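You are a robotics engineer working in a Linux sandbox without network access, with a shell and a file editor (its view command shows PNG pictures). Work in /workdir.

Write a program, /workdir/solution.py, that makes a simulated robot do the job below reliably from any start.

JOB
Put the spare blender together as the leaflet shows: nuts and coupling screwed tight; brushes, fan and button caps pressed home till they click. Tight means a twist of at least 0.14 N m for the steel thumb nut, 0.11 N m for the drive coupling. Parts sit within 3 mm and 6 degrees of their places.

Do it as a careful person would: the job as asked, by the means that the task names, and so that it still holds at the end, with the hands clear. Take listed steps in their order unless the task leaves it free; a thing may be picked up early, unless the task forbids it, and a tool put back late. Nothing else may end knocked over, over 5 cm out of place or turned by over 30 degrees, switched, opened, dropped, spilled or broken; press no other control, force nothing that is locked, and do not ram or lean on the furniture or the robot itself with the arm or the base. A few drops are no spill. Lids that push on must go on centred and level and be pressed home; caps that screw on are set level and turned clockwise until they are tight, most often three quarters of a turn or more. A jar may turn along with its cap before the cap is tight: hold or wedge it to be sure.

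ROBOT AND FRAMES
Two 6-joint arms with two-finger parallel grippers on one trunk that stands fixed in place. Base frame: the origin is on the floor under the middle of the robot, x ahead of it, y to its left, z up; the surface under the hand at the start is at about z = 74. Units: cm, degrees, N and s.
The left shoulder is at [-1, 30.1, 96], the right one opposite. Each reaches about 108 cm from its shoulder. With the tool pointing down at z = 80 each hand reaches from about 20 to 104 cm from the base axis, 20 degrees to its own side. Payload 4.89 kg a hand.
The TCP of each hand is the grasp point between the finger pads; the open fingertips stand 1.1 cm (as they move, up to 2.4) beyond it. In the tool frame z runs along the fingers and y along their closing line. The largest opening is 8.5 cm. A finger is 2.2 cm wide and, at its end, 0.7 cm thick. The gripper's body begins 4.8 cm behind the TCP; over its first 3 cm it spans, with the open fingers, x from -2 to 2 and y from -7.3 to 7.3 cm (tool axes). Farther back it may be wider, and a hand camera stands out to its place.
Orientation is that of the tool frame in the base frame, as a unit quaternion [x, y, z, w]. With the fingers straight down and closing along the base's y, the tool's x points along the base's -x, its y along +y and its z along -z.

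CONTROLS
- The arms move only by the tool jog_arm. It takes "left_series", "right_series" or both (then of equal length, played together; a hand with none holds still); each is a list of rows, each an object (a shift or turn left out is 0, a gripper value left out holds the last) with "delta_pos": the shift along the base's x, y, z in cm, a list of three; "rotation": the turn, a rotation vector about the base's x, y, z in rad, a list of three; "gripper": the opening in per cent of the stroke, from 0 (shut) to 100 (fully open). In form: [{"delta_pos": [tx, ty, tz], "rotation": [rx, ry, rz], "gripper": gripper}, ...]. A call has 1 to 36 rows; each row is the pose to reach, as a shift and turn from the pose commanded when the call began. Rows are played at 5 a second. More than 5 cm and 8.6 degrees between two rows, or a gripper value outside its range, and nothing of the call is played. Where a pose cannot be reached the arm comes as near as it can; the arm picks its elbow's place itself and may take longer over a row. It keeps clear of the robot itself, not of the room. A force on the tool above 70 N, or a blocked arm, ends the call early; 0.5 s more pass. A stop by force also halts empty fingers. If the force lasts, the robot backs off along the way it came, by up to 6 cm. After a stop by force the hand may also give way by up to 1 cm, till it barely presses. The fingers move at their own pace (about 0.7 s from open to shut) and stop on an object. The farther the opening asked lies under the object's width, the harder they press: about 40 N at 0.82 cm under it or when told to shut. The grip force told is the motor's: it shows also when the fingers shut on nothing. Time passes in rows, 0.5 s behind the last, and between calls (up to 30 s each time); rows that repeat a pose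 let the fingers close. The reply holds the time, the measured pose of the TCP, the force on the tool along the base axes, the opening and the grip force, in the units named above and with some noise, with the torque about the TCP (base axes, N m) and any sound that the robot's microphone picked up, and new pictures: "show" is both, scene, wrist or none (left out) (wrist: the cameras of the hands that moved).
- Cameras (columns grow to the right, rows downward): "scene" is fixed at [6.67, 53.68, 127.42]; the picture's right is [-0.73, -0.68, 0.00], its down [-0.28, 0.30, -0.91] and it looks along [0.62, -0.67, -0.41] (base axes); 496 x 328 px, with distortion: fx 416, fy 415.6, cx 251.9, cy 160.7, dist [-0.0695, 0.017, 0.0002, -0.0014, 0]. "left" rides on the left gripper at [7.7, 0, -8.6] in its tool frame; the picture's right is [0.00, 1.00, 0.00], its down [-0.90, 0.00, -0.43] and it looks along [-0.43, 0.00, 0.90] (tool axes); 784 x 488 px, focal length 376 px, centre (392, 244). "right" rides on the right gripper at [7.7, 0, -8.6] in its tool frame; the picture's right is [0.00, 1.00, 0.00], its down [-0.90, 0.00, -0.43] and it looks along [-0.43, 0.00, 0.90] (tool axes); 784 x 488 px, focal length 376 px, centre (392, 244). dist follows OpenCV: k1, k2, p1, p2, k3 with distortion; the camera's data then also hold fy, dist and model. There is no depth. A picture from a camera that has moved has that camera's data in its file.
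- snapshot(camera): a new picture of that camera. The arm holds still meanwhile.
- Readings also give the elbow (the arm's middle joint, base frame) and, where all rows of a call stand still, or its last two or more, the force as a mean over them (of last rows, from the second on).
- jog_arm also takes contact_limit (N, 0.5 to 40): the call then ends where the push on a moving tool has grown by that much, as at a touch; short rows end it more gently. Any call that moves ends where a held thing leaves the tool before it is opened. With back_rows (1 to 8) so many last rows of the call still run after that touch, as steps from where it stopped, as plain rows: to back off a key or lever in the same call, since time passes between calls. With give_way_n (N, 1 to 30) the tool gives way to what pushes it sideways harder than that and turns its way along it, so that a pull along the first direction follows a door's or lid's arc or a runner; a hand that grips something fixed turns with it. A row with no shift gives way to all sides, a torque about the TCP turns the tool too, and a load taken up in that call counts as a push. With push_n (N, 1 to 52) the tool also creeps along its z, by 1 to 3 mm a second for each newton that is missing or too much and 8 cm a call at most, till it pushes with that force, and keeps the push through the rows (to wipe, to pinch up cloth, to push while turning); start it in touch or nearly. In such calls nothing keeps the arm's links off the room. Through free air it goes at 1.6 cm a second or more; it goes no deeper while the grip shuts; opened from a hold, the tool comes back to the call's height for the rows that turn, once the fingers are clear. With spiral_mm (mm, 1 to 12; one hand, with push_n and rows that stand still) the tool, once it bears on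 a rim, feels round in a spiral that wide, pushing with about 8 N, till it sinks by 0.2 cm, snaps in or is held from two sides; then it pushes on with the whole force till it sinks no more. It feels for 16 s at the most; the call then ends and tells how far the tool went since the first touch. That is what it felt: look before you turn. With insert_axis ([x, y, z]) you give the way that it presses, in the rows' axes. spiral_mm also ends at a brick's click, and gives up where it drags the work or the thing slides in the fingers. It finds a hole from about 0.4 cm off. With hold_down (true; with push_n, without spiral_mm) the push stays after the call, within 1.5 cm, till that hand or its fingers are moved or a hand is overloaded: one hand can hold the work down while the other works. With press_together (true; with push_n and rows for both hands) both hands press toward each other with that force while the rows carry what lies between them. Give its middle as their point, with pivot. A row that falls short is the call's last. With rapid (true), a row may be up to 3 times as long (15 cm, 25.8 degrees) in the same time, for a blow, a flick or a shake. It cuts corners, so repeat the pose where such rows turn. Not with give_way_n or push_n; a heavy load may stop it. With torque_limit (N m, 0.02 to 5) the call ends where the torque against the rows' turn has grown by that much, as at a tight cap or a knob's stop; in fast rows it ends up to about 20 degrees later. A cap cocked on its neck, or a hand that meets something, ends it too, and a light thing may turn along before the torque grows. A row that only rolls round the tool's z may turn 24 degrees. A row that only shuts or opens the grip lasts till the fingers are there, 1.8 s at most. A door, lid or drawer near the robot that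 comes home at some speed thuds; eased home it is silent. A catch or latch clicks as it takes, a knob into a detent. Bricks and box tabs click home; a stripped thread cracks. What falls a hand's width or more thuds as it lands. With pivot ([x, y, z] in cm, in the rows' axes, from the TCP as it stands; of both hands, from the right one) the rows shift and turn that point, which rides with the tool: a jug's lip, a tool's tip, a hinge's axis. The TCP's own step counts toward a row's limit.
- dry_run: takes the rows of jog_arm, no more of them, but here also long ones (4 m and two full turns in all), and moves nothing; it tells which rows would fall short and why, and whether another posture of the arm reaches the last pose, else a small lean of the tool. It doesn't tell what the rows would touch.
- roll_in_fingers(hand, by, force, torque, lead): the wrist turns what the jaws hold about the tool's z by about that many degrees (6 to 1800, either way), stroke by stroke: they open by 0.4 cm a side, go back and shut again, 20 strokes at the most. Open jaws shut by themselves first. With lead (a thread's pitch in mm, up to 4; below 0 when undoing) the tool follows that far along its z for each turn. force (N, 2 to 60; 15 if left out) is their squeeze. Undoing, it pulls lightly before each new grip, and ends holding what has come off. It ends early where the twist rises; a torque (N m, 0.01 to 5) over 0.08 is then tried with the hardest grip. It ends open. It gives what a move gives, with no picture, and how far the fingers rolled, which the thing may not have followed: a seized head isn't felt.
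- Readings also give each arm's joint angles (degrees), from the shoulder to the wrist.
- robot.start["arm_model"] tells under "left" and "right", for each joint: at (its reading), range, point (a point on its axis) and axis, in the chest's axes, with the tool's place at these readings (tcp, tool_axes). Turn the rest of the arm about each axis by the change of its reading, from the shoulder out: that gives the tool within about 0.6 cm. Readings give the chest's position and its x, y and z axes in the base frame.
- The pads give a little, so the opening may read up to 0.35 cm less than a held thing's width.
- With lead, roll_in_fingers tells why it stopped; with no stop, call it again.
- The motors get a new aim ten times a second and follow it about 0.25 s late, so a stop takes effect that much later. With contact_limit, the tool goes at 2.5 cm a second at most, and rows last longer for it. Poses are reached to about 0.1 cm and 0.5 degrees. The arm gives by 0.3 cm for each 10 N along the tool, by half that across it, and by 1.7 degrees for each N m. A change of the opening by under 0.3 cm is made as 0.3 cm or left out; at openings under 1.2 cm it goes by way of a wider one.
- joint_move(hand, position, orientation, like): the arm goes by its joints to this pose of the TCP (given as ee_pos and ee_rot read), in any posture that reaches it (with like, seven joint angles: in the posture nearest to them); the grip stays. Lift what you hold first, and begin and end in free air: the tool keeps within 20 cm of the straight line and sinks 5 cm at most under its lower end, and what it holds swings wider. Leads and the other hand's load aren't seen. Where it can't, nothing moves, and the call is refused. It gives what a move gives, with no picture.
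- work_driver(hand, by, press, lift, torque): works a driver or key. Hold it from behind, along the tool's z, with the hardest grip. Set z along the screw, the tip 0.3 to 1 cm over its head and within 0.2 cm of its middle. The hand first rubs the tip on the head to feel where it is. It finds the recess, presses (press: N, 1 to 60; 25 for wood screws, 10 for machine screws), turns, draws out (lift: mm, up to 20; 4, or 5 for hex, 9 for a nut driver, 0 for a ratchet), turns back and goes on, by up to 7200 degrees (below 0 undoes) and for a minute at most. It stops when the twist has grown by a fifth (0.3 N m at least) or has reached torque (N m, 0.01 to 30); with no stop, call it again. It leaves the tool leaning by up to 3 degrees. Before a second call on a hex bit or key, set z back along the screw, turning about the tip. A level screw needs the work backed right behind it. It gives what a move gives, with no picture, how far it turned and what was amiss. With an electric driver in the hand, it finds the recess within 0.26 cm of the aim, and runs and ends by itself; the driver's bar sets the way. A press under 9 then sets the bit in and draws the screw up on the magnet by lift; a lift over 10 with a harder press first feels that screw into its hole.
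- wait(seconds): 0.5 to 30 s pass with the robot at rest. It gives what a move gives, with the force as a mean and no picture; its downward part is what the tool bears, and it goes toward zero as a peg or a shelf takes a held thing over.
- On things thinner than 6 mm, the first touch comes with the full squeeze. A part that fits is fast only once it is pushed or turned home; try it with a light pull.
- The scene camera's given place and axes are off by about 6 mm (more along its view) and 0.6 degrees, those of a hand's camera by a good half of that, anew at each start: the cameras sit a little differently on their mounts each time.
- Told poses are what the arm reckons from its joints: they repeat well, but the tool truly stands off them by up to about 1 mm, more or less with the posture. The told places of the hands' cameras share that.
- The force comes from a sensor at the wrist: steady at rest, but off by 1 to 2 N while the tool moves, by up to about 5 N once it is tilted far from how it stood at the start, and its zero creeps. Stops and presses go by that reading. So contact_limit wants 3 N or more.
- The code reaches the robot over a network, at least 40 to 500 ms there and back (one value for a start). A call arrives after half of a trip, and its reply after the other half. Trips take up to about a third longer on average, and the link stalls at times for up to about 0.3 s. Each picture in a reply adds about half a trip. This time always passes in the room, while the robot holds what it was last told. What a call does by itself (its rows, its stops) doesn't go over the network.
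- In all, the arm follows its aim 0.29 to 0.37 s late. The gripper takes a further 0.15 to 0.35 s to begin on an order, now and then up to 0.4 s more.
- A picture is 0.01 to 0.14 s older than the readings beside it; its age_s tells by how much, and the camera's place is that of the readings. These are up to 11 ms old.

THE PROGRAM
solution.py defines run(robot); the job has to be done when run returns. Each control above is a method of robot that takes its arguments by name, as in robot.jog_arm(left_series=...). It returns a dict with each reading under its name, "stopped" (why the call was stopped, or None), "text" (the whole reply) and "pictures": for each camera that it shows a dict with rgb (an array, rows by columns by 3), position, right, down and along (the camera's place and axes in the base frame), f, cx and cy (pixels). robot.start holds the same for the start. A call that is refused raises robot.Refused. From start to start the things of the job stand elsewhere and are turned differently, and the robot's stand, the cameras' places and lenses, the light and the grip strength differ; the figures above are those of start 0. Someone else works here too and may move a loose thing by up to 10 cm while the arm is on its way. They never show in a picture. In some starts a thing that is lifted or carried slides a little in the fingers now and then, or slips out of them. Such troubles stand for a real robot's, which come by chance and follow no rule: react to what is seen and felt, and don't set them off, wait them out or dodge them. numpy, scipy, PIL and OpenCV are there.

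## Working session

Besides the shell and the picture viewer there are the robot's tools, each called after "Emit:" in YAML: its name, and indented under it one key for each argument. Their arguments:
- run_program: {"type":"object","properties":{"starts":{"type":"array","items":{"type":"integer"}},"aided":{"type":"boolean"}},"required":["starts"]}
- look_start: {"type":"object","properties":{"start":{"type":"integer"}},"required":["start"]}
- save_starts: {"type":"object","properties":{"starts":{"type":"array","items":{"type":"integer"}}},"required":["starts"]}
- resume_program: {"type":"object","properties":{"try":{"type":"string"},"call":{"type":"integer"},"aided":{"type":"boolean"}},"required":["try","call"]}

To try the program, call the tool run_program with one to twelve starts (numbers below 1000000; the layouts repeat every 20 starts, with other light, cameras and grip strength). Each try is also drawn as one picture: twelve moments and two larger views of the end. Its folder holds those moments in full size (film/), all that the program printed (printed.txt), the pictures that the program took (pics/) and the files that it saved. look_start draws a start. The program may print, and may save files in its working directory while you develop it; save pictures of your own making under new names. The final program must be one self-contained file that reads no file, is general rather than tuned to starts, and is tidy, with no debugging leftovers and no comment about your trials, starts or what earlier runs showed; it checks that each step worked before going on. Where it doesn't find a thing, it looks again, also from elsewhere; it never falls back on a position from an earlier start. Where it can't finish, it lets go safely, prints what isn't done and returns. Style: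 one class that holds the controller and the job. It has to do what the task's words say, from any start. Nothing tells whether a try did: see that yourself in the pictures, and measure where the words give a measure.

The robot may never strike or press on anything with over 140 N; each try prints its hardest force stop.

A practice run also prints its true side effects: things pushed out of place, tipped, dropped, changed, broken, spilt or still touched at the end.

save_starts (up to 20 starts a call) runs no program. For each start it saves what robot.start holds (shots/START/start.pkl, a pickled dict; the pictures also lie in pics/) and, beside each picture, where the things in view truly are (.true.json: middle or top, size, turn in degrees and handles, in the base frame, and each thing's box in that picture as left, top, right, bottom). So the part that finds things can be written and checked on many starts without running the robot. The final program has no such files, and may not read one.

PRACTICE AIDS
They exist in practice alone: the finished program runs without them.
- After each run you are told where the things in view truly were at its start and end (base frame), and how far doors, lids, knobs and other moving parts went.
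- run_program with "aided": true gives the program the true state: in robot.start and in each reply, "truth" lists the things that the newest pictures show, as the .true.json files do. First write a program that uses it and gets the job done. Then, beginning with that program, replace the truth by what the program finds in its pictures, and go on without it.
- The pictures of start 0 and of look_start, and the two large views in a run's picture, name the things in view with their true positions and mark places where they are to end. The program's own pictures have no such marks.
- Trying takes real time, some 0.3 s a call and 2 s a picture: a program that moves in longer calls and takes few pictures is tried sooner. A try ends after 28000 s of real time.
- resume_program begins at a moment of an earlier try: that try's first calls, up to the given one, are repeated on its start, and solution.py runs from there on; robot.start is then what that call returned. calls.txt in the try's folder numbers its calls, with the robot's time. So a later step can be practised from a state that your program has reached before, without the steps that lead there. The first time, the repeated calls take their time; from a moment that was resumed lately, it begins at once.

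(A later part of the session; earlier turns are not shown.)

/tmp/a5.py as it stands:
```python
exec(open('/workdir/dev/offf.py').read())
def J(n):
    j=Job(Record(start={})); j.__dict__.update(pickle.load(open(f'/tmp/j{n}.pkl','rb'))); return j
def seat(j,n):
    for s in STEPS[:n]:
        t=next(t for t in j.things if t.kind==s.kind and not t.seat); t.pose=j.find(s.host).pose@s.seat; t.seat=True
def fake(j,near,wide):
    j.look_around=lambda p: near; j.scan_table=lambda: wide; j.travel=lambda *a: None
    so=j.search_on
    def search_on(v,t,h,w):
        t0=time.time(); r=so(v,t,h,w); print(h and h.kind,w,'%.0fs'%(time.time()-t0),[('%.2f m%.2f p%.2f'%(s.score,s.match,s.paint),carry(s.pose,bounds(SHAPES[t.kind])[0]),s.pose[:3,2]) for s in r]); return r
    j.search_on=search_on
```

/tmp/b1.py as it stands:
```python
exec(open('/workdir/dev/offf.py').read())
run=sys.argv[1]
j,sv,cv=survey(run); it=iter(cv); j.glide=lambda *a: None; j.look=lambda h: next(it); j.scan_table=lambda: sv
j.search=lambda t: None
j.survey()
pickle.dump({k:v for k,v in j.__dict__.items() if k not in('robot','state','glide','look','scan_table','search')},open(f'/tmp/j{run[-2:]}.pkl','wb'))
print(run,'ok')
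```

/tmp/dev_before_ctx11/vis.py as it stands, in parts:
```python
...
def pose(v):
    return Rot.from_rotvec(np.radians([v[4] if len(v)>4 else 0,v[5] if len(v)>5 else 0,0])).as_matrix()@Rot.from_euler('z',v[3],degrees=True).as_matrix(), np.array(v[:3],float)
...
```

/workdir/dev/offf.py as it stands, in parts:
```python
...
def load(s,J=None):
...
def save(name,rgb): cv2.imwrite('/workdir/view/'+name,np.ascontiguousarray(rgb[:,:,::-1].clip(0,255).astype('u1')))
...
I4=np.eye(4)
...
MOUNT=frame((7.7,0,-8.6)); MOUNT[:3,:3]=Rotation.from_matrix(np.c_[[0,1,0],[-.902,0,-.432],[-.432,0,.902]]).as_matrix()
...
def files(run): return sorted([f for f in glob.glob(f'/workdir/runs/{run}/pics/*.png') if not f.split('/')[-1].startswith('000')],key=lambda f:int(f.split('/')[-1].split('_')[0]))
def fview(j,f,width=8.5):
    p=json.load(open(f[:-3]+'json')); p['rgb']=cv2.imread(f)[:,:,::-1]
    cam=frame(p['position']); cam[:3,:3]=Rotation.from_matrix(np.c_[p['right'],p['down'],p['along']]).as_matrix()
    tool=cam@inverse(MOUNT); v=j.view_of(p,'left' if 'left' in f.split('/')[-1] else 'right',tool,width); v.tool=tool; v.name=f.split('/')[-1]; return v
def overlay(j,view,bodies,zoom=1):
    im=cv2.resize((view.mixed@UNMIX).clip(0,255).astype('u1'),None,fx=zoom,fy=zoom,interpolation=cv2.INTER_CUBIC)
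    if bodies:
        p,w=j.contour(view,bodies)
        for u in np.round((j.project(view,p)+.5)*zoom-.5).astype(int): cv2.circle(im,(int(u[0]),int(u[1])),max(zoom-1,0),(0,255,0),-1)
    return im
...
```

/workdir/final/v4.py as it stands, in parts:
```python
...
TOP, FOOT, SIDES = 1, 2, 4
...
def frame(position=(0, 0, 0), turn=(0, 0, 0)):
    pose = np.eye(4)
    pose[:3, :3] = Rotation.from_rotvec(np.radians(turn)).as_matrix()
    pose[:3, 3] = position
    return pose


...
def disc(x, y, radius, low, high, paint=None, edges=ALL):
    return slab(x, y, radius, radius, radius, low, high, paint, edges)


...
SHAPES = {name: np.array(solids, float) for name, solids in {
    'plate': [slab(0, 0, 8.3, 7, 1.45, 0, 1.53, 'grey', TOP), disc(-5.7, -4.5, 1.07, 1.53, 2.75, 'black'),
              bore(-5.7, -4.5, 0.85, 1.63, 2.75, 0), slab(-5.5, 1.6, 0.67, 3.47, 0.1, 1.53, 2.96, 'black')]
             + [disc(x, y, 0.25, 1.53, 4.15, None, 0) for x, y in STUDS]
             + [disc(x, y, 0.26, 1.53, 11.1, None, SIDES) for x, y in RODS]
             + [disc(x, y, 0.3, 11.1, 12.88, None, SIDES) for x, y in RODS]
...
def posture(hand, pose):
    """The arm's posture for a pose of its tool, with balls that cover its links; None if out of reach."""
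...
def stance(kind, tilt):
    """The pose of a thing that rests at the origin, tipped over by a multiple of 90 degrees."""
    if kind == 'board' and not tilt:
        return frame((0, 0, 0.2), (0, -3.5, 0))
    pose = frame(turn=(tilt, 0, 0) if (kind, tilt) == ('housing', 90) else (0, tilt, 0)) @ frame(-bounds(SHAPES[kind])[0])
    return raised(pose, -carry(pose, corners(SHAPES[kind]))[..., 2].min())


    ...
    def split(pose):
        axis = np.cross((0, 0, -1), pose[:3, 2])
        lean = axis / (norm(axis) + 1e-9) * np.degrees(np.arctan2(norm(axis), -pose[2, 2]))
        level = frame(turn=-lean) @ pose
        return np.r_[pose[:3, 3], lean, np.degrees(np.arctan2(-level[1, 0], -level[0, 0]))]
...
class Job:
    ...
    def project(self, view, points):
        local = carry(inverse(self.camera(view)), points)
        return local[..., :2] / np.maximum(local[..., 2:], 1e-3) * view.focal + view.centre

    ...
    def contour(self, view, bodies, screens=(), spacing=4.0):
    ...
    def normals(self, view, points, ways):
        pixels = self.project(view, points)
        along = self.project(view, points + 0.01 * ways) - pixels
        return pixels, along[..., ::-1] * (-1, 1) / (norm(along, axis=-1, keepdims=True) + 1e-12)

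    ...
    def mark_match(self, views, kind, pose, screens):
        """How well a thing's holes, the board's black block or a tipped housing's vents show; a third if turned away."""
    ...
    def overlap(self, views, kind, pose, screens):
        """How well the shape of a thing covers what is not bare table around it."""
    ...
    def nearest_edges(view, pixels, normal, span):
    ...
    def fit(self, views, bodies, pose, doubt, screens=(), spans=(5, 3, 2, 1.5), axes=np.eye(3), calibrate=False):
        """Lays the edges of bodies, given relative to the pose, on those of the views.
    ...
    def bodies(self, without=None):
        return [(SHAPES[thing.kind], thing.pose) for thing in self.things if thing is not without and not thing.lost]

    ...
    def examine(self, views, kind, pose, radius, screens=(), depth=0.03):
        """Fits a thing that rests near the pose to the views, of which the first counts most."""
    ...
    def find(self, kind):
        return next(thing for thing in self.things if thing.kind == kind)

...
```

View /workdir/runs/043_start99/film.png

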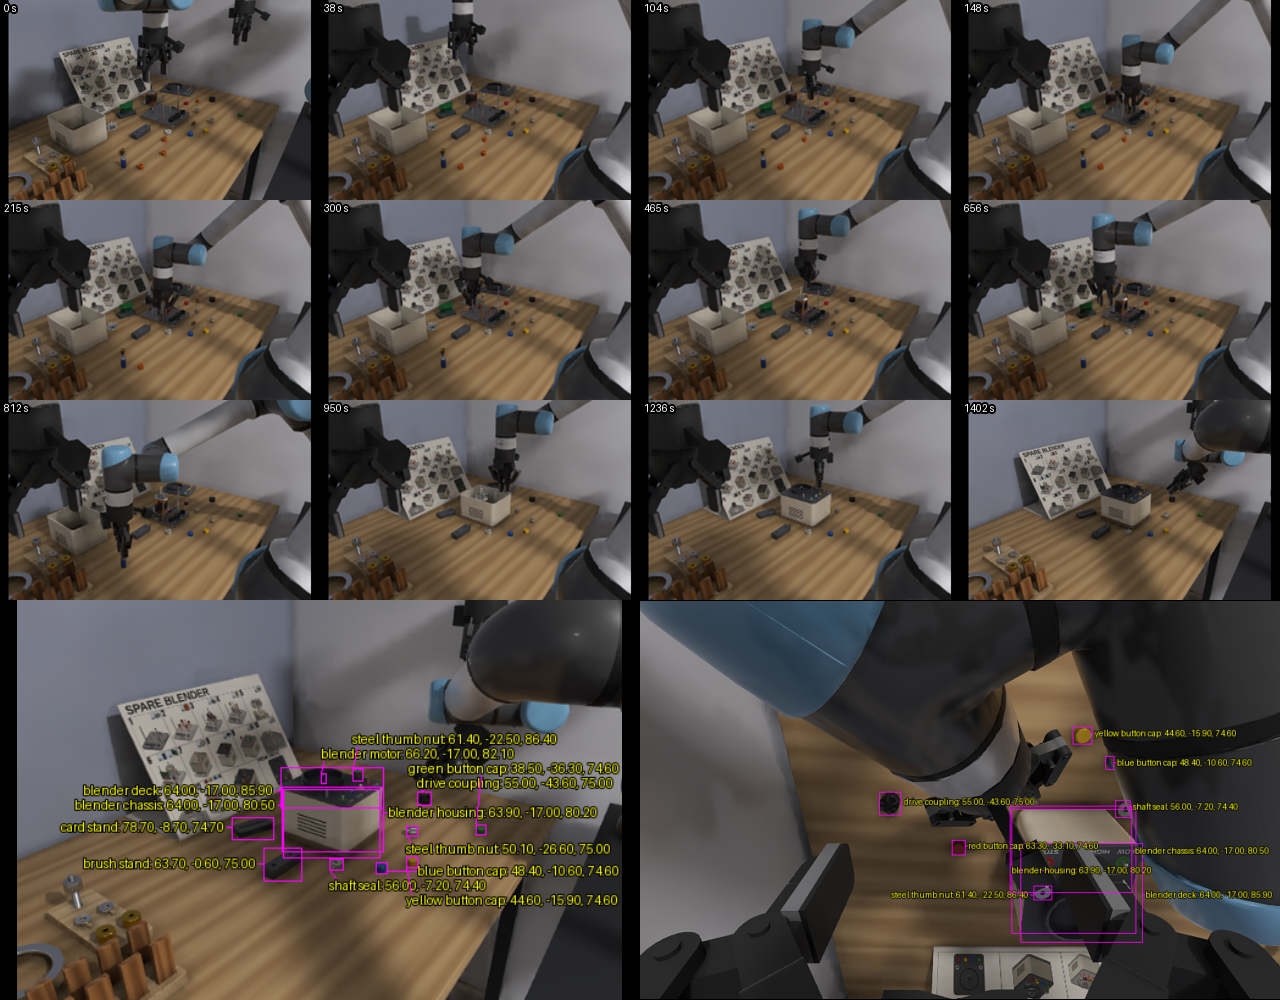

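```bash
cd /workdir && cat > /tmp/b3.py <<'E'
exec(open('/tmp/a5.py').read())
run,n=sys.argv[1],int(sys.argv[2])
fs=files(run)
lo,hi=(len(fs)-n,len(fs)) if len(sys.argv)<4 else (n,int(sys.argv[3]))
for i in range(lo,hi):
    f=fs[i]; p=json.load(open(f[:-3]+'json'))
    cam=frame(p['position']); cam[:3,:3]=Rotation.from_matrix(np.c_[p['right'],p['down'],p['along']]).as_matrix()
    t=cam@inverse(MOUNT); h='left' if 'left' in f.split('/')[-1] else 'right'; a=posture(h,t)
    print(i,f.split('/')[-1],t[:3,3],'z',t[:3,2],'x',t[:3,0],a and 'bend %.0f roll %.0f skew %.0f'%(a.bend,a.roll,a.skew))
E
python /tmp/b3.py 043_start99 18; echo; python /tmp/b3.py 043_start101 110 | cut -c1-90
```

```text
136 672_right.png [ 61.33 -22.54  93.7 ] z [-0.02 -0.01 -1.  ] x [-0.93 -0.37  0.02] bend 100 roll -16 skew -0
137 674_right.png [ 61.4  -22.51  96.67] z [ 0.   -0.02 -1.  ] x [ 0.03 -1.    0.02] bend 98 roll -85 skew -1
138 676_right.png [ 54.89 -28.14  85.21] z [-0.06  0.25 -0.97] x [ 0.25 -0.94 -0.25] bend 119 roll -112 skew 14
139 678_right.png [ 54.74 -28.12  82.15] z [ 0.12  0.22 -0.97] x [-0.48 -0.84 -0.25] bend 128 roll -66 skew 14
140 693_right.png [ 54.79 -28.12  77.14] z [ 0.13  0.22 -0.97] x [-0.48 -0.84 -0.26] bend 130 roll -65 skew 14
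141 699_right.png [ 47.21 -32.97  97.04] z [ 0.  0. -1.] x [-1. -0. -0.] bend 123 roll -6 skew 0
142 701_right.png [ 47.22 -18.98  96.97] z [-0.  0. -1.] x [-1. -0.  0.] bend 116 roll 13 skew 0
143 703_right.png [ 57.22 -19.    97.04] z [-0.   -0.01 -1.  ] x [-1.  0.  0.] bend 102 roll 11 skew -0
144 705_right.png [ 57.22 -32.93  96.98] z [-0.  0. -1.] x [-1.    0.01  0.  ] bend 109 roll -5 skew 0
145 708_left.png [ 48.57 -27.52  86.57] z [ 0.61  0.36 -0.71] x [0.61 0.36 0.71] bend 55 roll -88 skew -45
146 711_left.png [ 48.57 -27.5   87.38] z [ 0.61  0.36 -0.71] x [0.61 0.36 0.71] bend 55 roll -88 skew -45
147 714_left.png [ 48.57 -27.5   87.38] z [ 0.61  0.36 -0.71] x [0.61 0.36 0.71] bend 55 roll -88 skew -45
148 718_left.png [ 48.57 -27.5   87.38] z [ 0.61  0.36 -0.71] x [0.61 0.36 0.71] bend 55 roll -88 skew -45
149 721_left.png [ 48.57 -27.5   87.38] z [ 0.61  0.36 -0.71] x [0.61 0.36 0.71] bend 55 roll -88 skew -45
150 724_left.png [ 48.57 -27.5   87.38] z [ 0.61  0.36 -0.71] x [0.61 0.36 0.71] bend 55 roll -88 skew -45
151 727_left.png [ 48.57 -27.5   87.38] z [ 0.61  0.36 -0.71] x [0.61 0.36 0.71] bend 55 roll -88 skew -45
152 730_left.png [ 48.57 -27.5   87.38] z [ 0.61  0.36 -0.71] x [0.61 0.36 0.71] bend 55 roll -88 skew -45
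153 733_left.png [ 48.57 -27.5   87.38] z [ 0.61  0.36 -0.71] x [0.61 0.36 0.71] bend 55 roll -88 skew -45

213 866_left.png [ 81.96  12.06 100.96] z [-0. -0. -1.] x [-1.  0.  0.] bend 42 roll 12 sk
214 868_left.png [ 79.9   12.12 100.92] z [ 0.34  0.   -0.94] x [-0.94  0.   -0.34] bend 7
215 871_right.png [ 32.96 -34.95 100.97] z [-0.01  0.   -1.  ] x [-1.   -0.    0.01] bend 
216 873_right.png [ 43.95 -34.97 100.98] z [ 0.  0. -1.] x [-1. -0. -0.] bend 123 roll -10
217 875_right.png [ 57.06 -34.98 100.99] z [-0.  0. -1.] x [-1.    0.01  0.  ] bend 106 ro
218 877_right.png [ 70.96 -34.91 101.03] z [-0.   -0.01 -1.  ] x [-1. -0.  0.] bend 83 rol
219 879_right.png [ 81.9  -34.97 100.95] z [ 0. -0. -1.] x [-1. -0. -0.] bend 59 roll -5 s
220 881_right.png [ 80.09 -35.03 101.04] z [ 0.34  0.   -0.94] x [-0.94  0.   -0.34] bend 
221 883_right.png [ 80.03 -11.91 101.  ] z [ 0.34 -0.   -0.94] x [-0.94  0.   -0.34] bend 
222 885_right.png [ 81.93 -11.95 101.06] z [-0. -0. -1.] x [-1.  0.  0.] bend 41 roll 12 s
223 887_right.png [ 71.03 -11.99 101.  ] z [-0. -0. -1.] x [-1.  0.  0.] bend 70 roll 14 s
224 889_right.png [ 56.99 -11.98 100.98] z [-0.  0. -1.] x [-1.  0.  0.] bend 94 roll 17 s
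225 891_right.png [ 43.97 -11.93 100.97] z [-0. -0. -1.] x [-1.  0.  0.] bend 110 roll 22 
226 893_right.png [ 33.03 -11.97 101.  ] z [-0.01 -0.   -1.  ] x [-1.    0.    0.01] bend 
227 895_right.png [ 56.72 -20.96  96.02] z [ 0.23  0.67 -0.71] x [-0.24 -0.67 -0.71] bend 
228 897_right.png [ 54.91 -18.63  93.06] z [ 0.71  0.01 -0.71] x [-0.71 -0.02 -0.71] bend 
229 899_right.png [ 53.45 -25.52  96.99] z [-0.01 -0.   -1.  ] x [-1.   -0.    0.01] bend 
230 901_right.png [ 53.51 -11.61  96.99] z [-0.  0. -1.] x [-1. -0.  0.] bend 102 roll 19 
231 903_right.png [ 63.51 -11.52  96.97] z [-0. -0. -1.] x [-1.    0.01  0.  ] bend 87 rol
232 905_right.png [ 63.49 -25.53  97.08] z [ 0. -0. -1.] x [-1. -0. -0.] bend 96 roll 3 sk
233 909_left.png [ 26.89  18.06 100.9 ] z [-0.01 -0.   -1.  ] x [-1.   -0.    0.01] bend 1
234 911_left.png [ 38.05  18.11 100.93] z [-0.01 -0.   -1.  ] x [-1.   -0.    0.01] bend 1
235 914_left.png [ 50.88  18.08 100.93] z [ 0. -0. -1.] x [-1. -0. -0.] bend 107 roll 13 s
236 916_left.png [ 64.95  18.11 100.87] z [-0.  0. -1.] x [-1. -0.  0.] bend 86 roll 10 sk
237 918_left.png [ 75.86  18.06 100.89] z [-0. -0. -1.] x [-1.    0.01  0.  ] bend 65 roll
238 920_left.png [ 73.96  17.99 100.94] z [ 0.34 -0.   -0.94] x [-0.94 -0.   -0.34] bend 8
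239 923_right.png [ 37.97 -28.94 100.92] z [-0. -0. -1.] x [-1. -0.  0.] bend 127 roll -1 
240 925_right.png [ 51.01 -28.95 101.  ] z [-0.01  0.01 -1.  ] x [-1.    0.01  0.01] bend 
241 927_right.png [ 65.03 -29.   101.01] z [-0. -0. -1.] x [-1. -0.  0.] bend 91 roll -0 s
242 929_right.png [ 76.01 -28.94 100.94] z [ 0.  0. -1.] x [-1. -0. -0.] bend 71 roll -0 s
243 931_right.png [ 73.98 -28.99 101.01] z [ 0.34 -0.   -0.94] x [-0.94 -0.   -0.34] bend 
244 933_right.png [ 73.99  -5.95 100.97] z [ 0.34 -0.   -0.94] x [-0.94  0.   -0.34] bend 
245 935_right.png [ 76.01  -5.99 100.98] z [-0. -0. -1.] x [-1.  0.  0.] bend 51 roll 18 s
246 937_right.png [ 65.03  -5.95 101.  ] z [ 0. -0. -1.] x [-1.  0. -0.] bend 75 roll 20 s
247 939_right.png [ 51.02  -5.9  101.  ] z [ 0. -0. -1.] x [-1.  0. -0.] bend 96 roll 25 s
248 941_right.png [ 38.    -5.98 101.03] z [-0.01 -0.   -1.  ] x [-1.   -0.01  0.01] bend 
249 943_right.png [ 27.03  -5.95 100.99] z [-0.  0. -1.] x [-1.  0.  0.] bend 119 roll 41 
250 945_right.png [ 53.54 -25.52  96.92] z [-0. -0. -1.] x [-1.  0.  0.] bend 111 roll 4 s
251 947_right.png [ 53.54 -11.53  97.01] z [ 0. -0. -1.] x [-1.  0. -0.] bend 102 roll 19 
252 949_right.png [ 63.52 -11.6   96.95] z [-0.01  0.   -1.  ] x [-1.   -0.01  0.01] bend 
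253 951_right.png [ 63.5  -25.56  97.07] z [-0. -0. -1.] x [-1.  0.  0.] bend 96 roll 3 sk
254 955_left.png [ 36.89  16.06 100.88] z [-0. -0. -1.] x [-1. -0.  0.] bend 121 roll 21 s
255 957_left.png [ 48.01  16.13 100.86] z [-0.01 -0.   -1.  ] x [-1.    0.    0.01] bend 1
256 959_left.png [ 60.9   16.09 100.88] z [ 0.  0. -1.] x [-1. -0. -0.] bend 91 roll 13 sk
257 961_left.png [ 74.92  16.11 100.94] z [-0. -0. -1.] x [-1.  0.  0.] bend 65 roll 10 sk
258 963_left.png [ 86.    16.11 100.89] z [-0. -0. -1.] x [-1.  0.  0.] bend 31 roll 9 ske
259 965_left.png [ 83.92  16.06 101.01] z [ 0.35 -0.01 -0.94] x [-0.94  0.   -0.35] bend 6
260 968_right.png [ 36.95 -31.01 100.93] z [ 0. -0. -1.] x [-1.   -0.01 -0.  ] bend 129 ro
261 970_right.png [ 48.06 -30.87 101.08] z [-0.  0. -1.] x [-1.  0.  0.] bend 117 roll -3 
262 972_right.png [ 61.   -31.02 101.02] z [-0.  0. -1.] x [-1.  0.  0.] bend 99 roll -2 s
263 974_right.png [ 74.97 -30.9  100.97] z [-0.  0. -1.] x [-1.  0.  0.] bend 73 roll -2 s
264 976_right.png [ 85.97 -30.98 101.04] z [ 0.   -0.01 -1.  ] x [-1.   -0.01 -0.  ] bend 
265 979_right.png [ 84.01 -30.96 101.  ] z [ 0.34  0.   -0.94] x [-0.94  0.   -0.34] bend 
266 981_right.png [ 84.02  -7.96 100.94] z [ 0.34  0.   -0.94] x [-0.94  0.01 -0.34] bend 
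267 983_right.png [ 74.96  -7.99 101.02] z [-0. -0. -1.] x [-1. -0.  0.] bend 56 roll 16 s
268 985_right.png [ 61.02  -8.03 100.96] z [-0.  0. -1.] x [-1.  0.  0.] bend 84 roll 20 s
269 987_right.png [ 48.05  -7.96 101.05] z [-0.01 -0.   -1.  ] x [-1.    0.    0.01] bend 
270 989_right.png [ 36.98  -7.99 101.02] z [-0. -0. -1.] x [-1.   -0.01  0.  ] bend 113 ro
271 991_right.png [ 63.52 -11.    95.93] z [ 0.66 -0.25 -0.7 ] x [ 0.66 -0.25  0.71] bend 
272 993_right.png [ 62.06 -19.02  96.98] z [ 0. -0. -1.] x [-1. -0. -0.] bend 95 roll 9 sk
273 995_right.png [62.01 -4.92 97.05] z [ 0. -0. -1.] x [-1. -0. -0.] bend 83 roll 22 skew
274 997_right.png [72.03 -5.05 96.96] z [-0. -0. -1.] x [-1.    0.01  0.  ] bend 64 roll 1
275 999_right.png [ 71.94 -18.96  97.05] z [-0.  0. -1.] x [-1. -0.  0.] bend 77 roll 8 sk
276 1001_right.png [ 56.69 -21.01  96.01] z [ 0.23  0.67 -0.71] x [-0.23 -0.67 -0.7 ] bend
277 1003_right.png [ 54.95 -18.64  93.  ] z [ 0.7   0.01 -0.71] x [-0.71 -0.01 -0.7 ] bend
278 1005_right.png [ 53.51 -25.55  97.01] z [ 0. -0. -1.] x [-1.  0. -0.] bend 112 roll 4 
279 1007_right.png [ 53.5  -11.56  96.96] z [-0.  0. -1.] x [-1.  0.  0.] bend 102 roll 19
280 1009_right.png [ 63.54 -11.54  97.02] z [-0.  0. -1.] x [-1.   -0.01  0.  ] bend 87 ro
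281 1011_right.png [ 63.54 -25.6   97.02] z [-0. -0. -1.] x [-1.  0.  0.] bend 96 roll 3 s
282 1016_left.png [ 32.94  12.08 100.91] z [-0.  0. -1.] x [-1. -0.  0.] bend 121 roll 29 
283 1018_left.png [ 43.93  12.12 100.9 ] z [-0. -0. -1.] x [-1. -0.  0.] bend 111 roll 22 
284 1020_left.png [ 56.97  12.1  100.92] z [-0. -0. -1.] x [-1. -0.  0.] bend 94 roll 17 s
285 1022_left.png [ 70.91  12.07 100.9 ] z [-0.  0. -1.] x [-1.    0.01  0.  ] bend 70 rol
286 1024_left.png [ 81.97  12.07 100.94] z [-0. -0. -1.] x [-1. -0.  0.] bend 42 roll 12 s
287 1026_left.png [ 79.91  12.   100.94] z [ 0.34 -0.   -0.94] x [-0.94 -0.   -0.34] bend 
288 1029_right.png [ 32.97 -35.   101.  ] z [-0. -0. -1.] x [-1.  0.  0.] bend 133 roll -1
289 1031_right.png [ 43.99 -34.94 100.95] z [-0. -0. -1.] x [-1.   -0.01  0.  ] bend 123 r
290 1033_right.png [ 57.01 -34.97 101.01] z [ 0.  0. -1.] x [-1.  0. -0.] bend 106 roll -7
291 1035_right.png [ 70.99 -34.96 101.02] z [-0.01 -0.   -1.  ] x [-1.   -0.    0.01] bend
292 1037_right.png [ 81.97 -34.93 100.97] z [-0.  0. -1.] x [-1. -0.  0.] bend 58 roll -5 
293 1039_right.png [ 80.03 -35.01 101.07] z [ 0.34 -0.   -0.94] x [-0.94 -0.   -0.34] bend
294 1041_right.png [ 79.97 -11.91 100.95] z [ 0.34  0.   -0.94] x [-0.94  0.   -0.34] bend
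295 1043_right.png [ 82.03 -12.   101.02] z [-0. -0. -1.] x [-1.  0.  0.] bend 41 roll 12 
296 1045_right.png [ 71.01 -11.97 100.98] z [-0. -0. -1.] x [-1.  0.  0.] bend 70 roll 14 
297 1047_right.png [ 57.03 -11.95 101.05] z [-0.    0.01 -1.  ] x [-1.   -0.01  0.  ] bend
298 1049_right.png [ 43.97 -11.96 101.01] z [ 0. -0. -1.] x [-1.  0. -0.] bend 110 roll 22
299 1051_right.png [ 32.99 -11.92 100.95] z [-0. -0. -1.] x [-1.  0.  0.] bend 121 roll 29
300 1053_right.png [ 56.26 -19.21  95.93] z [ 0.29 -0.64 -0.71] x [-0.29  0.65 -0.7 ] bend
301 1055_right.png [ 54.66 -21.74  92.95] z [ 0.71  0.05 -0.71] x [-0.71 -0.05 -0.71] bend
302 1057_right.png [ 53.25 -28.53  97.03] z [-0.   -0.01 -1.  ] x [-1. -0.  0.] bend 113 r
303 1059_right.png [ 53.31 -14.55  97.  ] z [-0. -0. -1.] x [-1. -0.  0.] bend 105 roll 16
304 1061_right.png [ 63.29 -14.51  96.95] z [-0.  0. -1.] x [-1.    0.01  0.  ] bend 90 ro
305 1063_right.png [ 63.27 -28.6   97.04] z [-0.01 -0.   -1.  ] x [-1.   -0.    0.01] bend
306 1067_left.png [ 26.95  18.1  100.93] z [-0.  0. -1.] x [-1.  0.  0.] bend 130 roll 24 
307 1069_left.png [ 37.98  18.08 100.92] z [-0.   -0.01 -1.  ] x [-1. -0.  0.] bend 121 ro
308 1071_left.png [ 50.88  18.15 100.92] z [ 0. -0. -1.] x [-1.  0. -0.] bend 107 roll 12 
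309 1073_left.png [ 64.93  18.04 100.95] z [-0.01  0.   -1.  ] x [-1.   -0.    0.01] bend 
310 1075_left.png [ 75.98  18.07 100.91] z [-0.01  0.   -1.  ] x [-1.   -0.    0.01] bend 
311 1077_left.png [ 73.9   18.05 100.93] z [ 0.34 -0.   -0.94] x [-0.94  0.   -0.34] bend 
312 1081_right.png [ 37.95 -29.01 100.97] z [ 0. -0. -1.] x [-1. -0. -0.] bend 127 roll -1
313 1083_right.png [ 50.98 -28.9  100.95] z [-0.  0. -1.] x [-1.    0.01  0.  ] bend 112 r
314 1085_right.png [ 65.02 -28.96 100.99] z [-0. -0. -1.] x [-1. -0.  0.] bend 91 roll -0 
315 1087_right.png [ 75.99 -28.96 101.05] z [-0.  0. -1.] x [-1.    0.01  0.  ] bend 71 ro
316 1089_right.png [ 74.04 -29.02 101.02] z [ 0.34 -0.   -0.94] x [-0.94 -0.   -0.34] bend
317 1091_right.png [ 74.01  -5.94 100.99] z [ 0.34 -0.   -0.94] x [-0.94 -0.   -0.34] bend
318 1093_right.png [ 75.96  -5.96 100.96] z [-0. -0. -1.] x [-1. -0.  0.] bend 51 roll 17 
319 1095_right.png [ 65.01  -5.94 101.01] z [-0. -0. -1.] x [-1. -0.  0.] bend 75 roll 20 
320 1097_right.png [ 50.95  -5.99 101.03] z [-0.    0.01 -1.  ] x [-1. -0.  0.] bend 96 ro
321 1099_right.png [ 38.06  -5.99 100.96] z [ 0. -0. -1.] x [-1. -0. -0.] bend 111 roll 32
322 1101_right.png [ 26.9   -5.96 101.  ] z [-0. -0. -1.] x [-1. -0.  0.] bend 119 roll 41
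```

```bash
cd /workdir && for r in 043_start99 043_start101 043_start102; do echo $r; done | OMP_NUM_THREADS=1 timeout 550 xargs -P 2 -n 1 python /tmp/b1.py; ls /tmp/j*.pkl
```

```text
043_start99 ok
043_start101 ok
043_start102 ok
/tmp/j01.pkl
/tmp/j02.pkl
/tmp/j80.pkl
/tmp/j82.pkl
/tmp/j83.pkl
/tmp/j84.pkl
/tmp/j86.pkl
/tmp/j87.pkl
/tmp/j88.pkl
/tmp/j89.pkl
/tmp/j91.pkl
/tmp/j92.pkl
/tmp/j93.pkl
/tmp/j94.pkl
/tmp/j95.pkl
/tmp/j96.pkl
/tmp/j99.pkl
```

View /workdir/runs/043_start101/film.png

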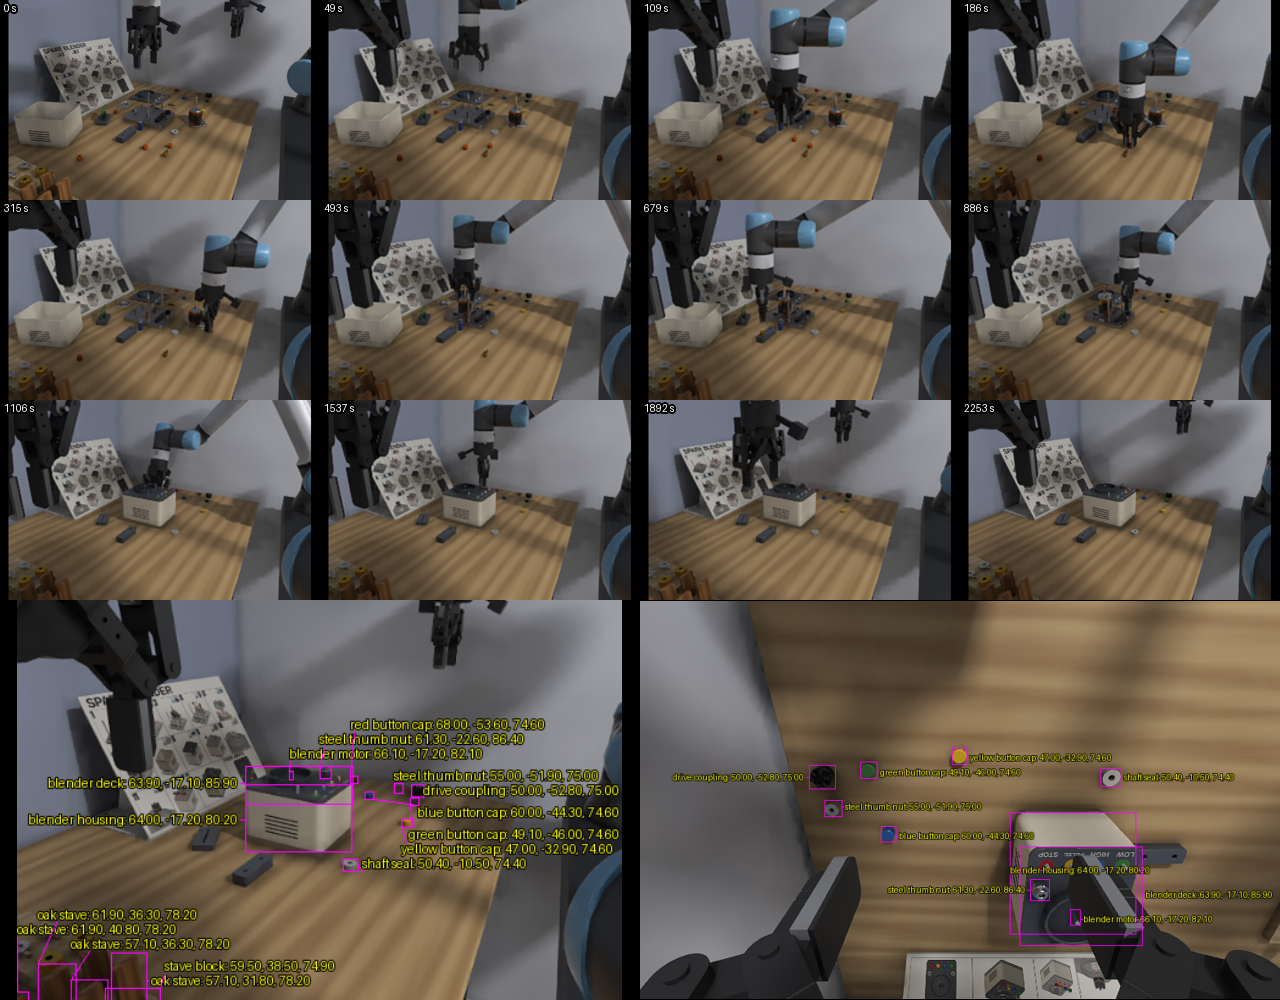

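```bash
cd /workdir && grep -n "roll" runs/043_start101/calls.txt; awk '$1>=715 && $1<=775' runs/043_start101/calls.txt | awk '{printf "%s:%s:%s  ",$1,$2,substr($4,1,4)} END{print ""}'; python /tmp/b3.py 043_start101 150 185 | cut -c1-70; for r in runs/043_start*; do echo $r $(grep -B1 roll $r/calls.txt | awk '$4=="roll_in_fingers"{printf "%d ", $2-p} $4!="roll_in_fingers" && NF>2{printf "| "} {p=$2}'); done
```

```text
680:680 1285.9 s roll_in_fingers
681:681 1348.0 s roll_in_fingers
682:682 1410.6 s roll_in_fingers
683:683 1473.9 s roll_in_fingers
684:684 1537.3 s roll_in_fingers
685:685 1565.5 s roll_in_fingers
715:1614.3:snap  716:1616.1:jog_  717:1616.2:snap  718:1617.8:jog_  719:1617.9:snap  720:1619.5:jog_  721:1619.6:snap  722:1621.8:jog_  723:1621.9:snap  724:1623.5:jog_  725:1623.6:snap  726:1625.2:jog_  727:1625.3:snap  728:1627.1:jog_  729:1627.2:snap  730:1629.0:jog_  731:1629.1:snap  732:1630.7:jog_  733:1630.8:snap  734:1655.7:jog_  735:1655.8:snap  736:1661.3:jog_  737:1661.4:snap  738:1664.0:jog_  739:1664.1:snap  740:1666.6:jog_  741:1666.7:snap  742:1669.3:jog_  743:1669.4:snap  744:1689.0:jog_  745:1690.2:jog_  746:1692.8:jog_  747:1692.8:snap  748:1694.5:jog_  749:1694.5:snap  750:1696.4:jog_  751:1696.5:snap  752:1698.3:jog_  753:1698.4:snap  754:1700.0:jog_  755:1700.1:snap  756:1701.7:jog_  757:1701.8:snap  758:1705.4:jog_  759:1707.2:jog_  760:1707.2:snap  761:1708.9:jog_  762:1708.9:snap  763:1710.8:jog_  764:1710.8:snap  765:1712.7:jog_  766:1712.8:snap  767:1714.4:jog_  768:1714.5:snap  769:1716.1:jog_  770:1716.2:snap  771:1718.5:jog_  772:1718.6:snap  773:1720.2:jog_  774:1720.3:snap  775:1722.2:jog_  
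150 692_right.png [ 85.33 -12.13  97.03] z [ 0. -0. -1.] x [-1.  0. -0
151 694_right.png [ 85.35 -26.18  97.  ] z [-0.01  0.   -1.  ] x [-1. 
152 696_right.png [ 75.86 -25.81  84.96] z [-0.14  0.22 -0.97] x [-0.5
153 698_right.png [ 76.   -25.59  82.08] z [-0.26 -0.06 -0.97] x [-0.9
154 704_right.png [ 75.94 -25.5   77.22] z [-0.25 -0.06 -0.97] x [-0.9
155 711_right.png [ 79.99 -18.7   84.98] z [ 0.  0. -1.] x [-0.28 -0.9
156 713_right.png [ 79.97 -18.74  82.  ] z [ 0.   -0.01 -1.  ] x [ 0.8
157 721_right.png [ 80.12 -18.7   76.97] z [ 0.  0. -1.] x [ 0.81 -0.5
158 724_right.png [ 61.32 -22.45  95.77] z [ 0. -0. -1.] x [ 0.27 -0.9
159 726_right.png [ 61.34 -22.47  92.78] z [-0.  0. -1.] x [-0.81 -0.5
160 749_right.png [ 57.2  -29.57  96.95] z [-0.01 -0.   -1.  ] x [-1. 
161 751_right.png [ 57.21 -15.61  97.03] z [ 0.  0. -1.] x [-1.  0. -0
162 753_right.png [ 67.13 -15.58  96.95] z [-0.  0. -1.] x [-1.  0.  0
163 755_right.png [ 67.21 -29.59  97.04] z [ 0.  0. -1.] x [-1.  0. -0
164 759_left.png [ 26.89  18.07 100.89] z [-0. -0. -1.] x [-1. -0.  0.
165 761_left.png [ 38.    18.07 100.92] z [-0.  0. -1.] x [-1. -0.  0.
166 763_left.png [ 50.96  18.08 100.87] z [-0.  0. -1.] x [-1. -0.  0.
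167 765_left.png [ 64.95  18.14 100.89] z [-0.  0. -1.] x [-1. -0.  0.
168 767_left.png [ 75.9   18.08 100.91] z [-0.01 -0.   -1.  ] x [-1.  
169 769_left.png [ 73.95  18.02 100.96] z [ 0.35  0.   -0.94] x [-0.94
170 772_right.png [ 38.01 -28.99 100.94] z [ 0.  0. -1.] x [-1.  0. -0
171 774_right.png [ 50.95 -28.9  101.05] z [-0.  0. -1.] x [-1.  0.  0
172 776_right.png [ 65.04 -29.01 100.97] z [ 0. -0. -1.] x [-1.  0. -0
173 778_right.png [ 76.01 -28.94 101.02] z [-0.01  0.   -1.  ] x [-1. 
174 781_right.png [ 73.96 -29.05 101.03] z [ 0.34 -0.   -0.94] x [-0.9
175 783_right.png [ 74.03  -5.87 100.95] z [ 0.34 -0.   -0.94] x [-0.9
176 785_right.png [ 76.03  -6.01 101.03] z [-0.01  0.01 -1.  ] x [-1. 
177 787_right.png [ 64.99  -5.93 100.98] z [-0.  0. -1.] x [-1.  0.  0
178 789_right.png [ 50.98  -5.97 100.96] z [-0.  0. -1.] x [-1.  0.  0
179 791_right.png [ 38.01  -5.98 101.01] z [ 0.   -0.01 -1.  ] x [-1. 
180 793_right.png [ 27.01  -5.92 100.99] z [-0.01  0.   -1.  ] x [-1. 
181 795_right.png [65.05 -2.47 84.65] z [ 0.02 -0.71 -0.71] x [ 0.02 -
182 797_right.png [ 56.94 -16.46  97.03] z [-0.  0. -1.] x [-1.  0.  0
183 799_right.png [56.92 -2.5  97.  ] z [-0. -0. -1.] x [-1.  0.  0.] 
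184 801_right.png [66.96 -2.42 96.97] z [ 0. -0. -1.] x [-1.   -0.01 -
runs/043_start100 | 64 63 33 12 | 64 62 43 12 | 69 38 12
runs/043_start101 | 65 62 62 63 63 28
runs/043_start102 | 64 60 33 12 | 62 62 36 12 | 65 37 13
runs/043_start103 | 60 62 45 12 | 64 61 43 13 | 67 47 12
runs/043_start104 | 63 61 34 12 | 63 61 44 12 | 64 49 13
runs/043_start97 | 66 62 35 12 | 65 64 37 13 | 67 38 14
runs/043_start98 | 63 62 33 12 | 62 63 35 12 | 66 37 13
runs/043_start99 | 64 62 34 12
```

```bash
cd /workdir && awk '$1>=645 && $1<=692' runs/043_start101/calls.txt | awk '{printf "%s:%s:%s  ",$1,$2,substr($4,1,4)} END{print ""}'; cat > /tmp/b4.py <<'E'
exec(open('/tmp/a5.py').read())
fs=files('043_start101')
ims=[cv2.imread(fs[i])[:,:,::-1] for i in (156,157,158,159)]
row=np.hstack([cv2.resize(im[150:400,290:490],None,fx=1.6,fy=1.6,interpolation=cv2.INTER_CUBIC) for im in ims])
j=J('01'); out=[]
for i in (160,161,162,163):
    v=fview(j,fs[i]); u=j.project(v,np.array([61.3,-22.6,86.4])).astype(int); im=cv2.imread(fs[i])[:,:,::-1]
    im=np.pad(im,((60,60),(60,60),(0,0)))
    out.append(cv2.resize(im[u[1]:u[1]+120,u[0]:u[0]+120],(320,320),interpolation=cv2.INTER_CUBIC))
save('c.png',np.vstack([row,np.hstack(out)]))
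E
python /tmp/b4.py
```

```text
645:1161.6:jog_  646:1163.5:jog_  647:1165.5:jog_  648:1165.6:snap  649:1167.4:jog_  650:1171.1:jog_  651:1173.4:jog_  652:1175.6:jog_  653:1177.0:jog_  654:1183.6:jog_  655:1183.7:snap  656:1187.8:jog_  657:1187.8:snap  658:1189.1:jog_  659:1190.3:jog_  660:1191.4:jog_  661:1192.6:jog_  662:1193.8:jog_  663:1195.7:jog_  664:1197.5:jog_  665:1197.6:snap  666:1199.4:jog_  667:1203.1:jog_  668:1203.2:snap  669:1206.7:jog_  670:1206.8:snap  671:1208.5:jog_  672:1209.7:jog_  673:1210.8:jog_  674:1212.0:jog_  675:1213.1:jog_  676:1214.3:jog_  677:1215.5:jog_  678:1219.0:jog_  679:1220.5:jog_  680:1285.9:roll  681:1348.0:roll  682:1410.6:roll  683:1473.9:roll  684:1537.3:roll  685:1565.5:roll  686:1566.8:jog_  687:1568.6:jog_  688:1570.1:jog_  689:1572.3:jog_  690:1572.4:snap  691:1575.0:jog_  692:1575.1:snap  
```

View /workdir/view/c.png

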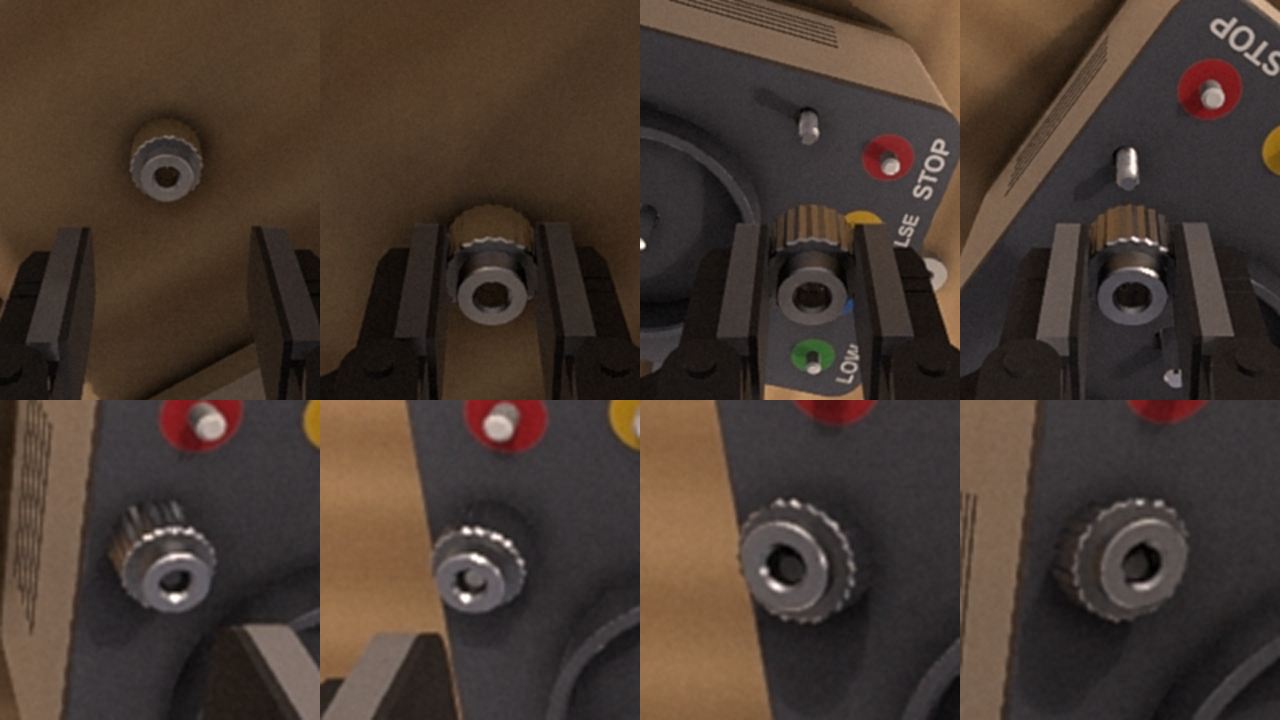

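```bash
cd /workdir && python /tmp/b3.py 043_start101 140 160 | cut -c1-70; cat > /tmp/b5.py <<'E'
exec(open('/tmp/a5.py').read())
fs=files('043_start101'); j=J('01'); seat(j,12)
vs=[fview(j,fs[i],3.5) for i in (156,155)]
scr=[b for b in j.bodies()]
nut=j.find('nut'); print(nut.pose[:3,3])
P=frame((80.05,-18.7,74))
seen=j.examine(vs,'nut',P,1.0,scr,0.15)
inv=j.examine(vs,'nut',P@stance('nut',180),1.0,scr,0.15)
for s in (seen,inv): print(s.pose[:3,3],s.match,s.paint,j.overlap(vs,'nut',s.pose,scr),j.mark_match(vs,'nut',s.pose,scr))
rows=[]
for s in (None,seen,inv):
    row=[]
    for v in vs+[fview(j,fs[157],2.08)]:
        im=overlay(j,v,[(SHAPES['nut'],s.pose)] if s else [],3); u=(j.project(v,np.array([80.05,-18.7,75]))*3).astype(int)
        row.append(im[u[1]-150:u[1]+150,u[0]-150:u[0]+150])
    rows.append(np.hstack(row))
save('c.png',np.vstack(rows))
E
python /tmp/b5.py
```

```text
140 645_right.png [ 73.66 -36.57  77.25] z [ 0.  0. -1.] x [-0.17 -0.9
141 648_right.png [ 71.06 -11.3   96.65] z [-0. -0. -1.] x [-0.3  -0.9
142 650_right.png [ 62.08 -15.97  93.63] z [ 0.  0. -1.] x [-0.31 -0.9
143 664_right.png [ 62.16 -15.99  93.59] z [ 0.01 -0.01 -1.  ] x [-0.3
144 666_right.png [ 62.37 -18.36  96.62] z [ 0.01  0.02 -1.  ] x [ 0.8
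145 668_right.png [ 73.64 -28.21  85.23] z [ 0.03  0.25 -0.97] x [-0.1
146 670_right.png [ 67.77 -27.58  82.24] z [ 0.03  0.25 -0.97] x [-0.1
147 682_right.png [ 67.76 -27.72  77.24] z [ 0.03  0.26 -0.97] x [-0.1
148 688_right.png [ 75.29 -26.1   97.  ] z [-0.  0. -1.] x [-1. -0.  0
149 690_right.png [ 75.33 -12.22  96.97] z [-0.  0. -1.] x [-1.  0.  0
150 692_right.png [ 85.33 -12.13  97.03] z [ 0. -0. -1.] x [-1.  0. -0
151 694_right.png [ 85.35 -26.18  97.  ] z [-0.01  0.   -1.  ] x [-1. 
152 696_right.png [ 75.86 -25.81  84.96] z [-0.14  0.22 -0.97] x [-0.5
153 698_right.png [ 76.   -25.59  82.08] z [-0.26 -0.06 -0.97] x [-0.9
154 704_right.png [ 75.94 -25.5   77.22] z [-0.25 -0.06 -0.97] x [-0.9
155 711_right.png [ 79.99 -18.7   84.98] z [ 0.  0. -1.] x [-0.28 -0.9
156 713_right.png [ 79.97 -18.74  82.  ] z [ 0.   -0.01 -1.  ] x [ 0.8
157 721_right.png [ 80.12 -18.7   76.97] z [ 0.  0. -1.] x [ 0.81 -0.5
158 724_right.png [ 61.32 -22.45  95.77] z [ 0. -0. -1.] x [ 0.27 -0.9
159 726_right.png [ 61.34 -22.47  92.78] z [-0.  0. -1.] x [-0.81 -0.5
[ 67.74 -27.39  74.  ]
[ 80.12 -18.78  73.59] 0.6536070690061742 0.6590408907943495 0.7331249689566598 0.280682800578215
[ 80.11 -18.78  75.98] 0.5957045971575274 0.6266530082142093 0.6843305693352394 0.7482365183004058
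```

View /workdir/view/c.png

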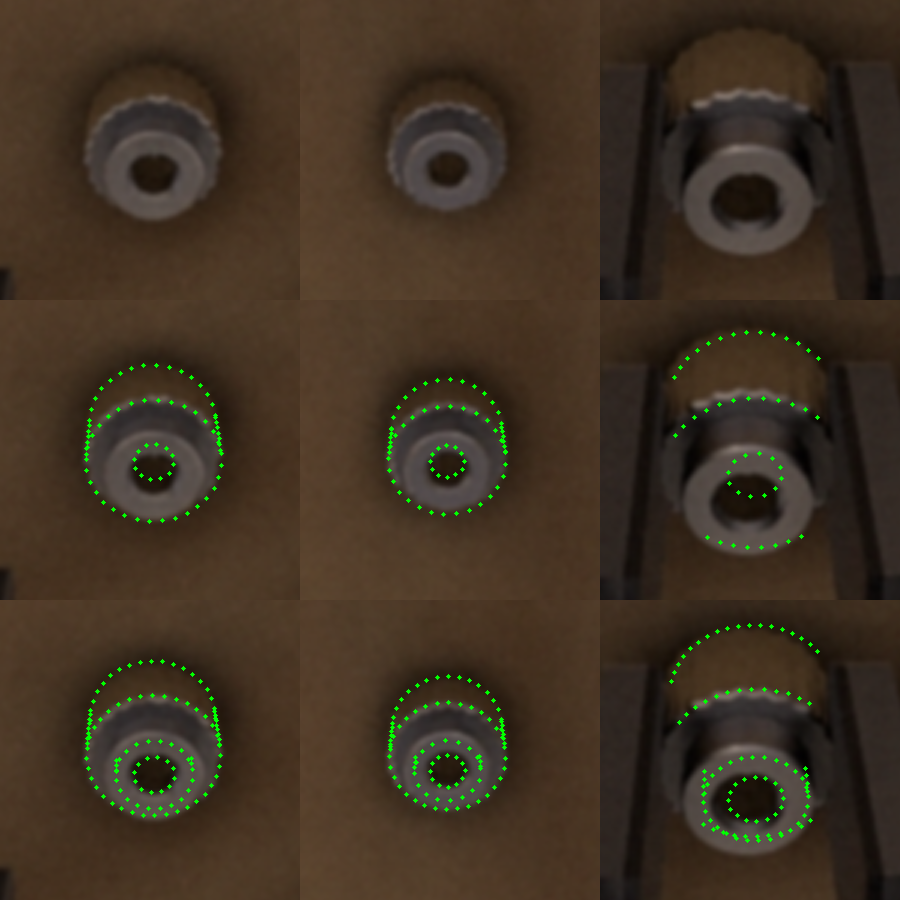

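```bash
cd /workdir && cat > /tmp/b6.py <<'E'
exec(open('/tmp/a5.py').read())
fs=files('043_start101'); j=J('01'); seat(j,12)
vs=[fview(j,fs[i],w) for i,w in ((156,3.5),(155,3.5),(157,2.08))]
P=frame((80.11,-18.78,74))
# ring by ring: radius and height of each circle seen on the inverted nut
def ring(r,z,hole=False): return np.array([disc(0,0,r,z-0.01,z,None,TOP)],float)
for name,rs,zs in (('collar',np.arange(.6,.85,.02),np.arange(1.8,2.2,.04)),('bore',np.arange(.24,.44,.02),np.arange(1.8,2.2,.04)),('shoulder',np.arange(.94,1.12,.02),np.arange(1.0,1.6,.04))):
    res=[]
    for r in rs:
        for z in zs:
            f=j.fit(vs,[(ring(r,z),I4)],P,(0.03,0.03,0.001,.01,.01,.01),spans=(2,1.5))
            sc=[]
            for v in vs:
                p,w=j.contour(v,[(ring(r,z),f.pose)]); px,n=j.normals(v,p,w); o,wt=j.nearest_edges(v,px,n,3); sc+=list(wt*np.exp(-o**2))
            res.append((np.mean(sc),r,z,f.pose[:2,3]))
    res.sort(key=lambda a:-a[0]); print(name,[('%.2f r%.2f z%.2f'%a[:3],a[3]) for a in res[:4]])
E
python /tmp/b6.py
```

```text
collar [('0.74 r0.74 z2.00', array([ 80.12, -18.77])), ('0.73 r0.74 z2.04', array([ 80.14, -18.79])), ('0.72 r0.74 z1.96', array([ 80.11, -18.76])), ('0.72 r0.76 z2.00', array([ 80.12, -18.77]))]
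bore [('0.68 r0.34 z1.92', array([ 80.11, -18.78])), ('0.66 r0.34 z1.96', array([ 80.12, -18.79])), ('0.64 r0.34 z1.88', array([ 80.1 , -18.76])), ('0.64 r0.36 z1.92', array([ 80.11, -18.77]))]
shoulder [('0.72 r1.04 z1.40', array([ 80.11, -18.78])), ('0.70 r1.04 z1.44', array([ 80.12, -18.79])), ('0.70 r1.04 z1.36', array([ 80.11, -18.77])), ('0.68 r1.04 z1.32', array([ 80.1 , -18.76]))]
```

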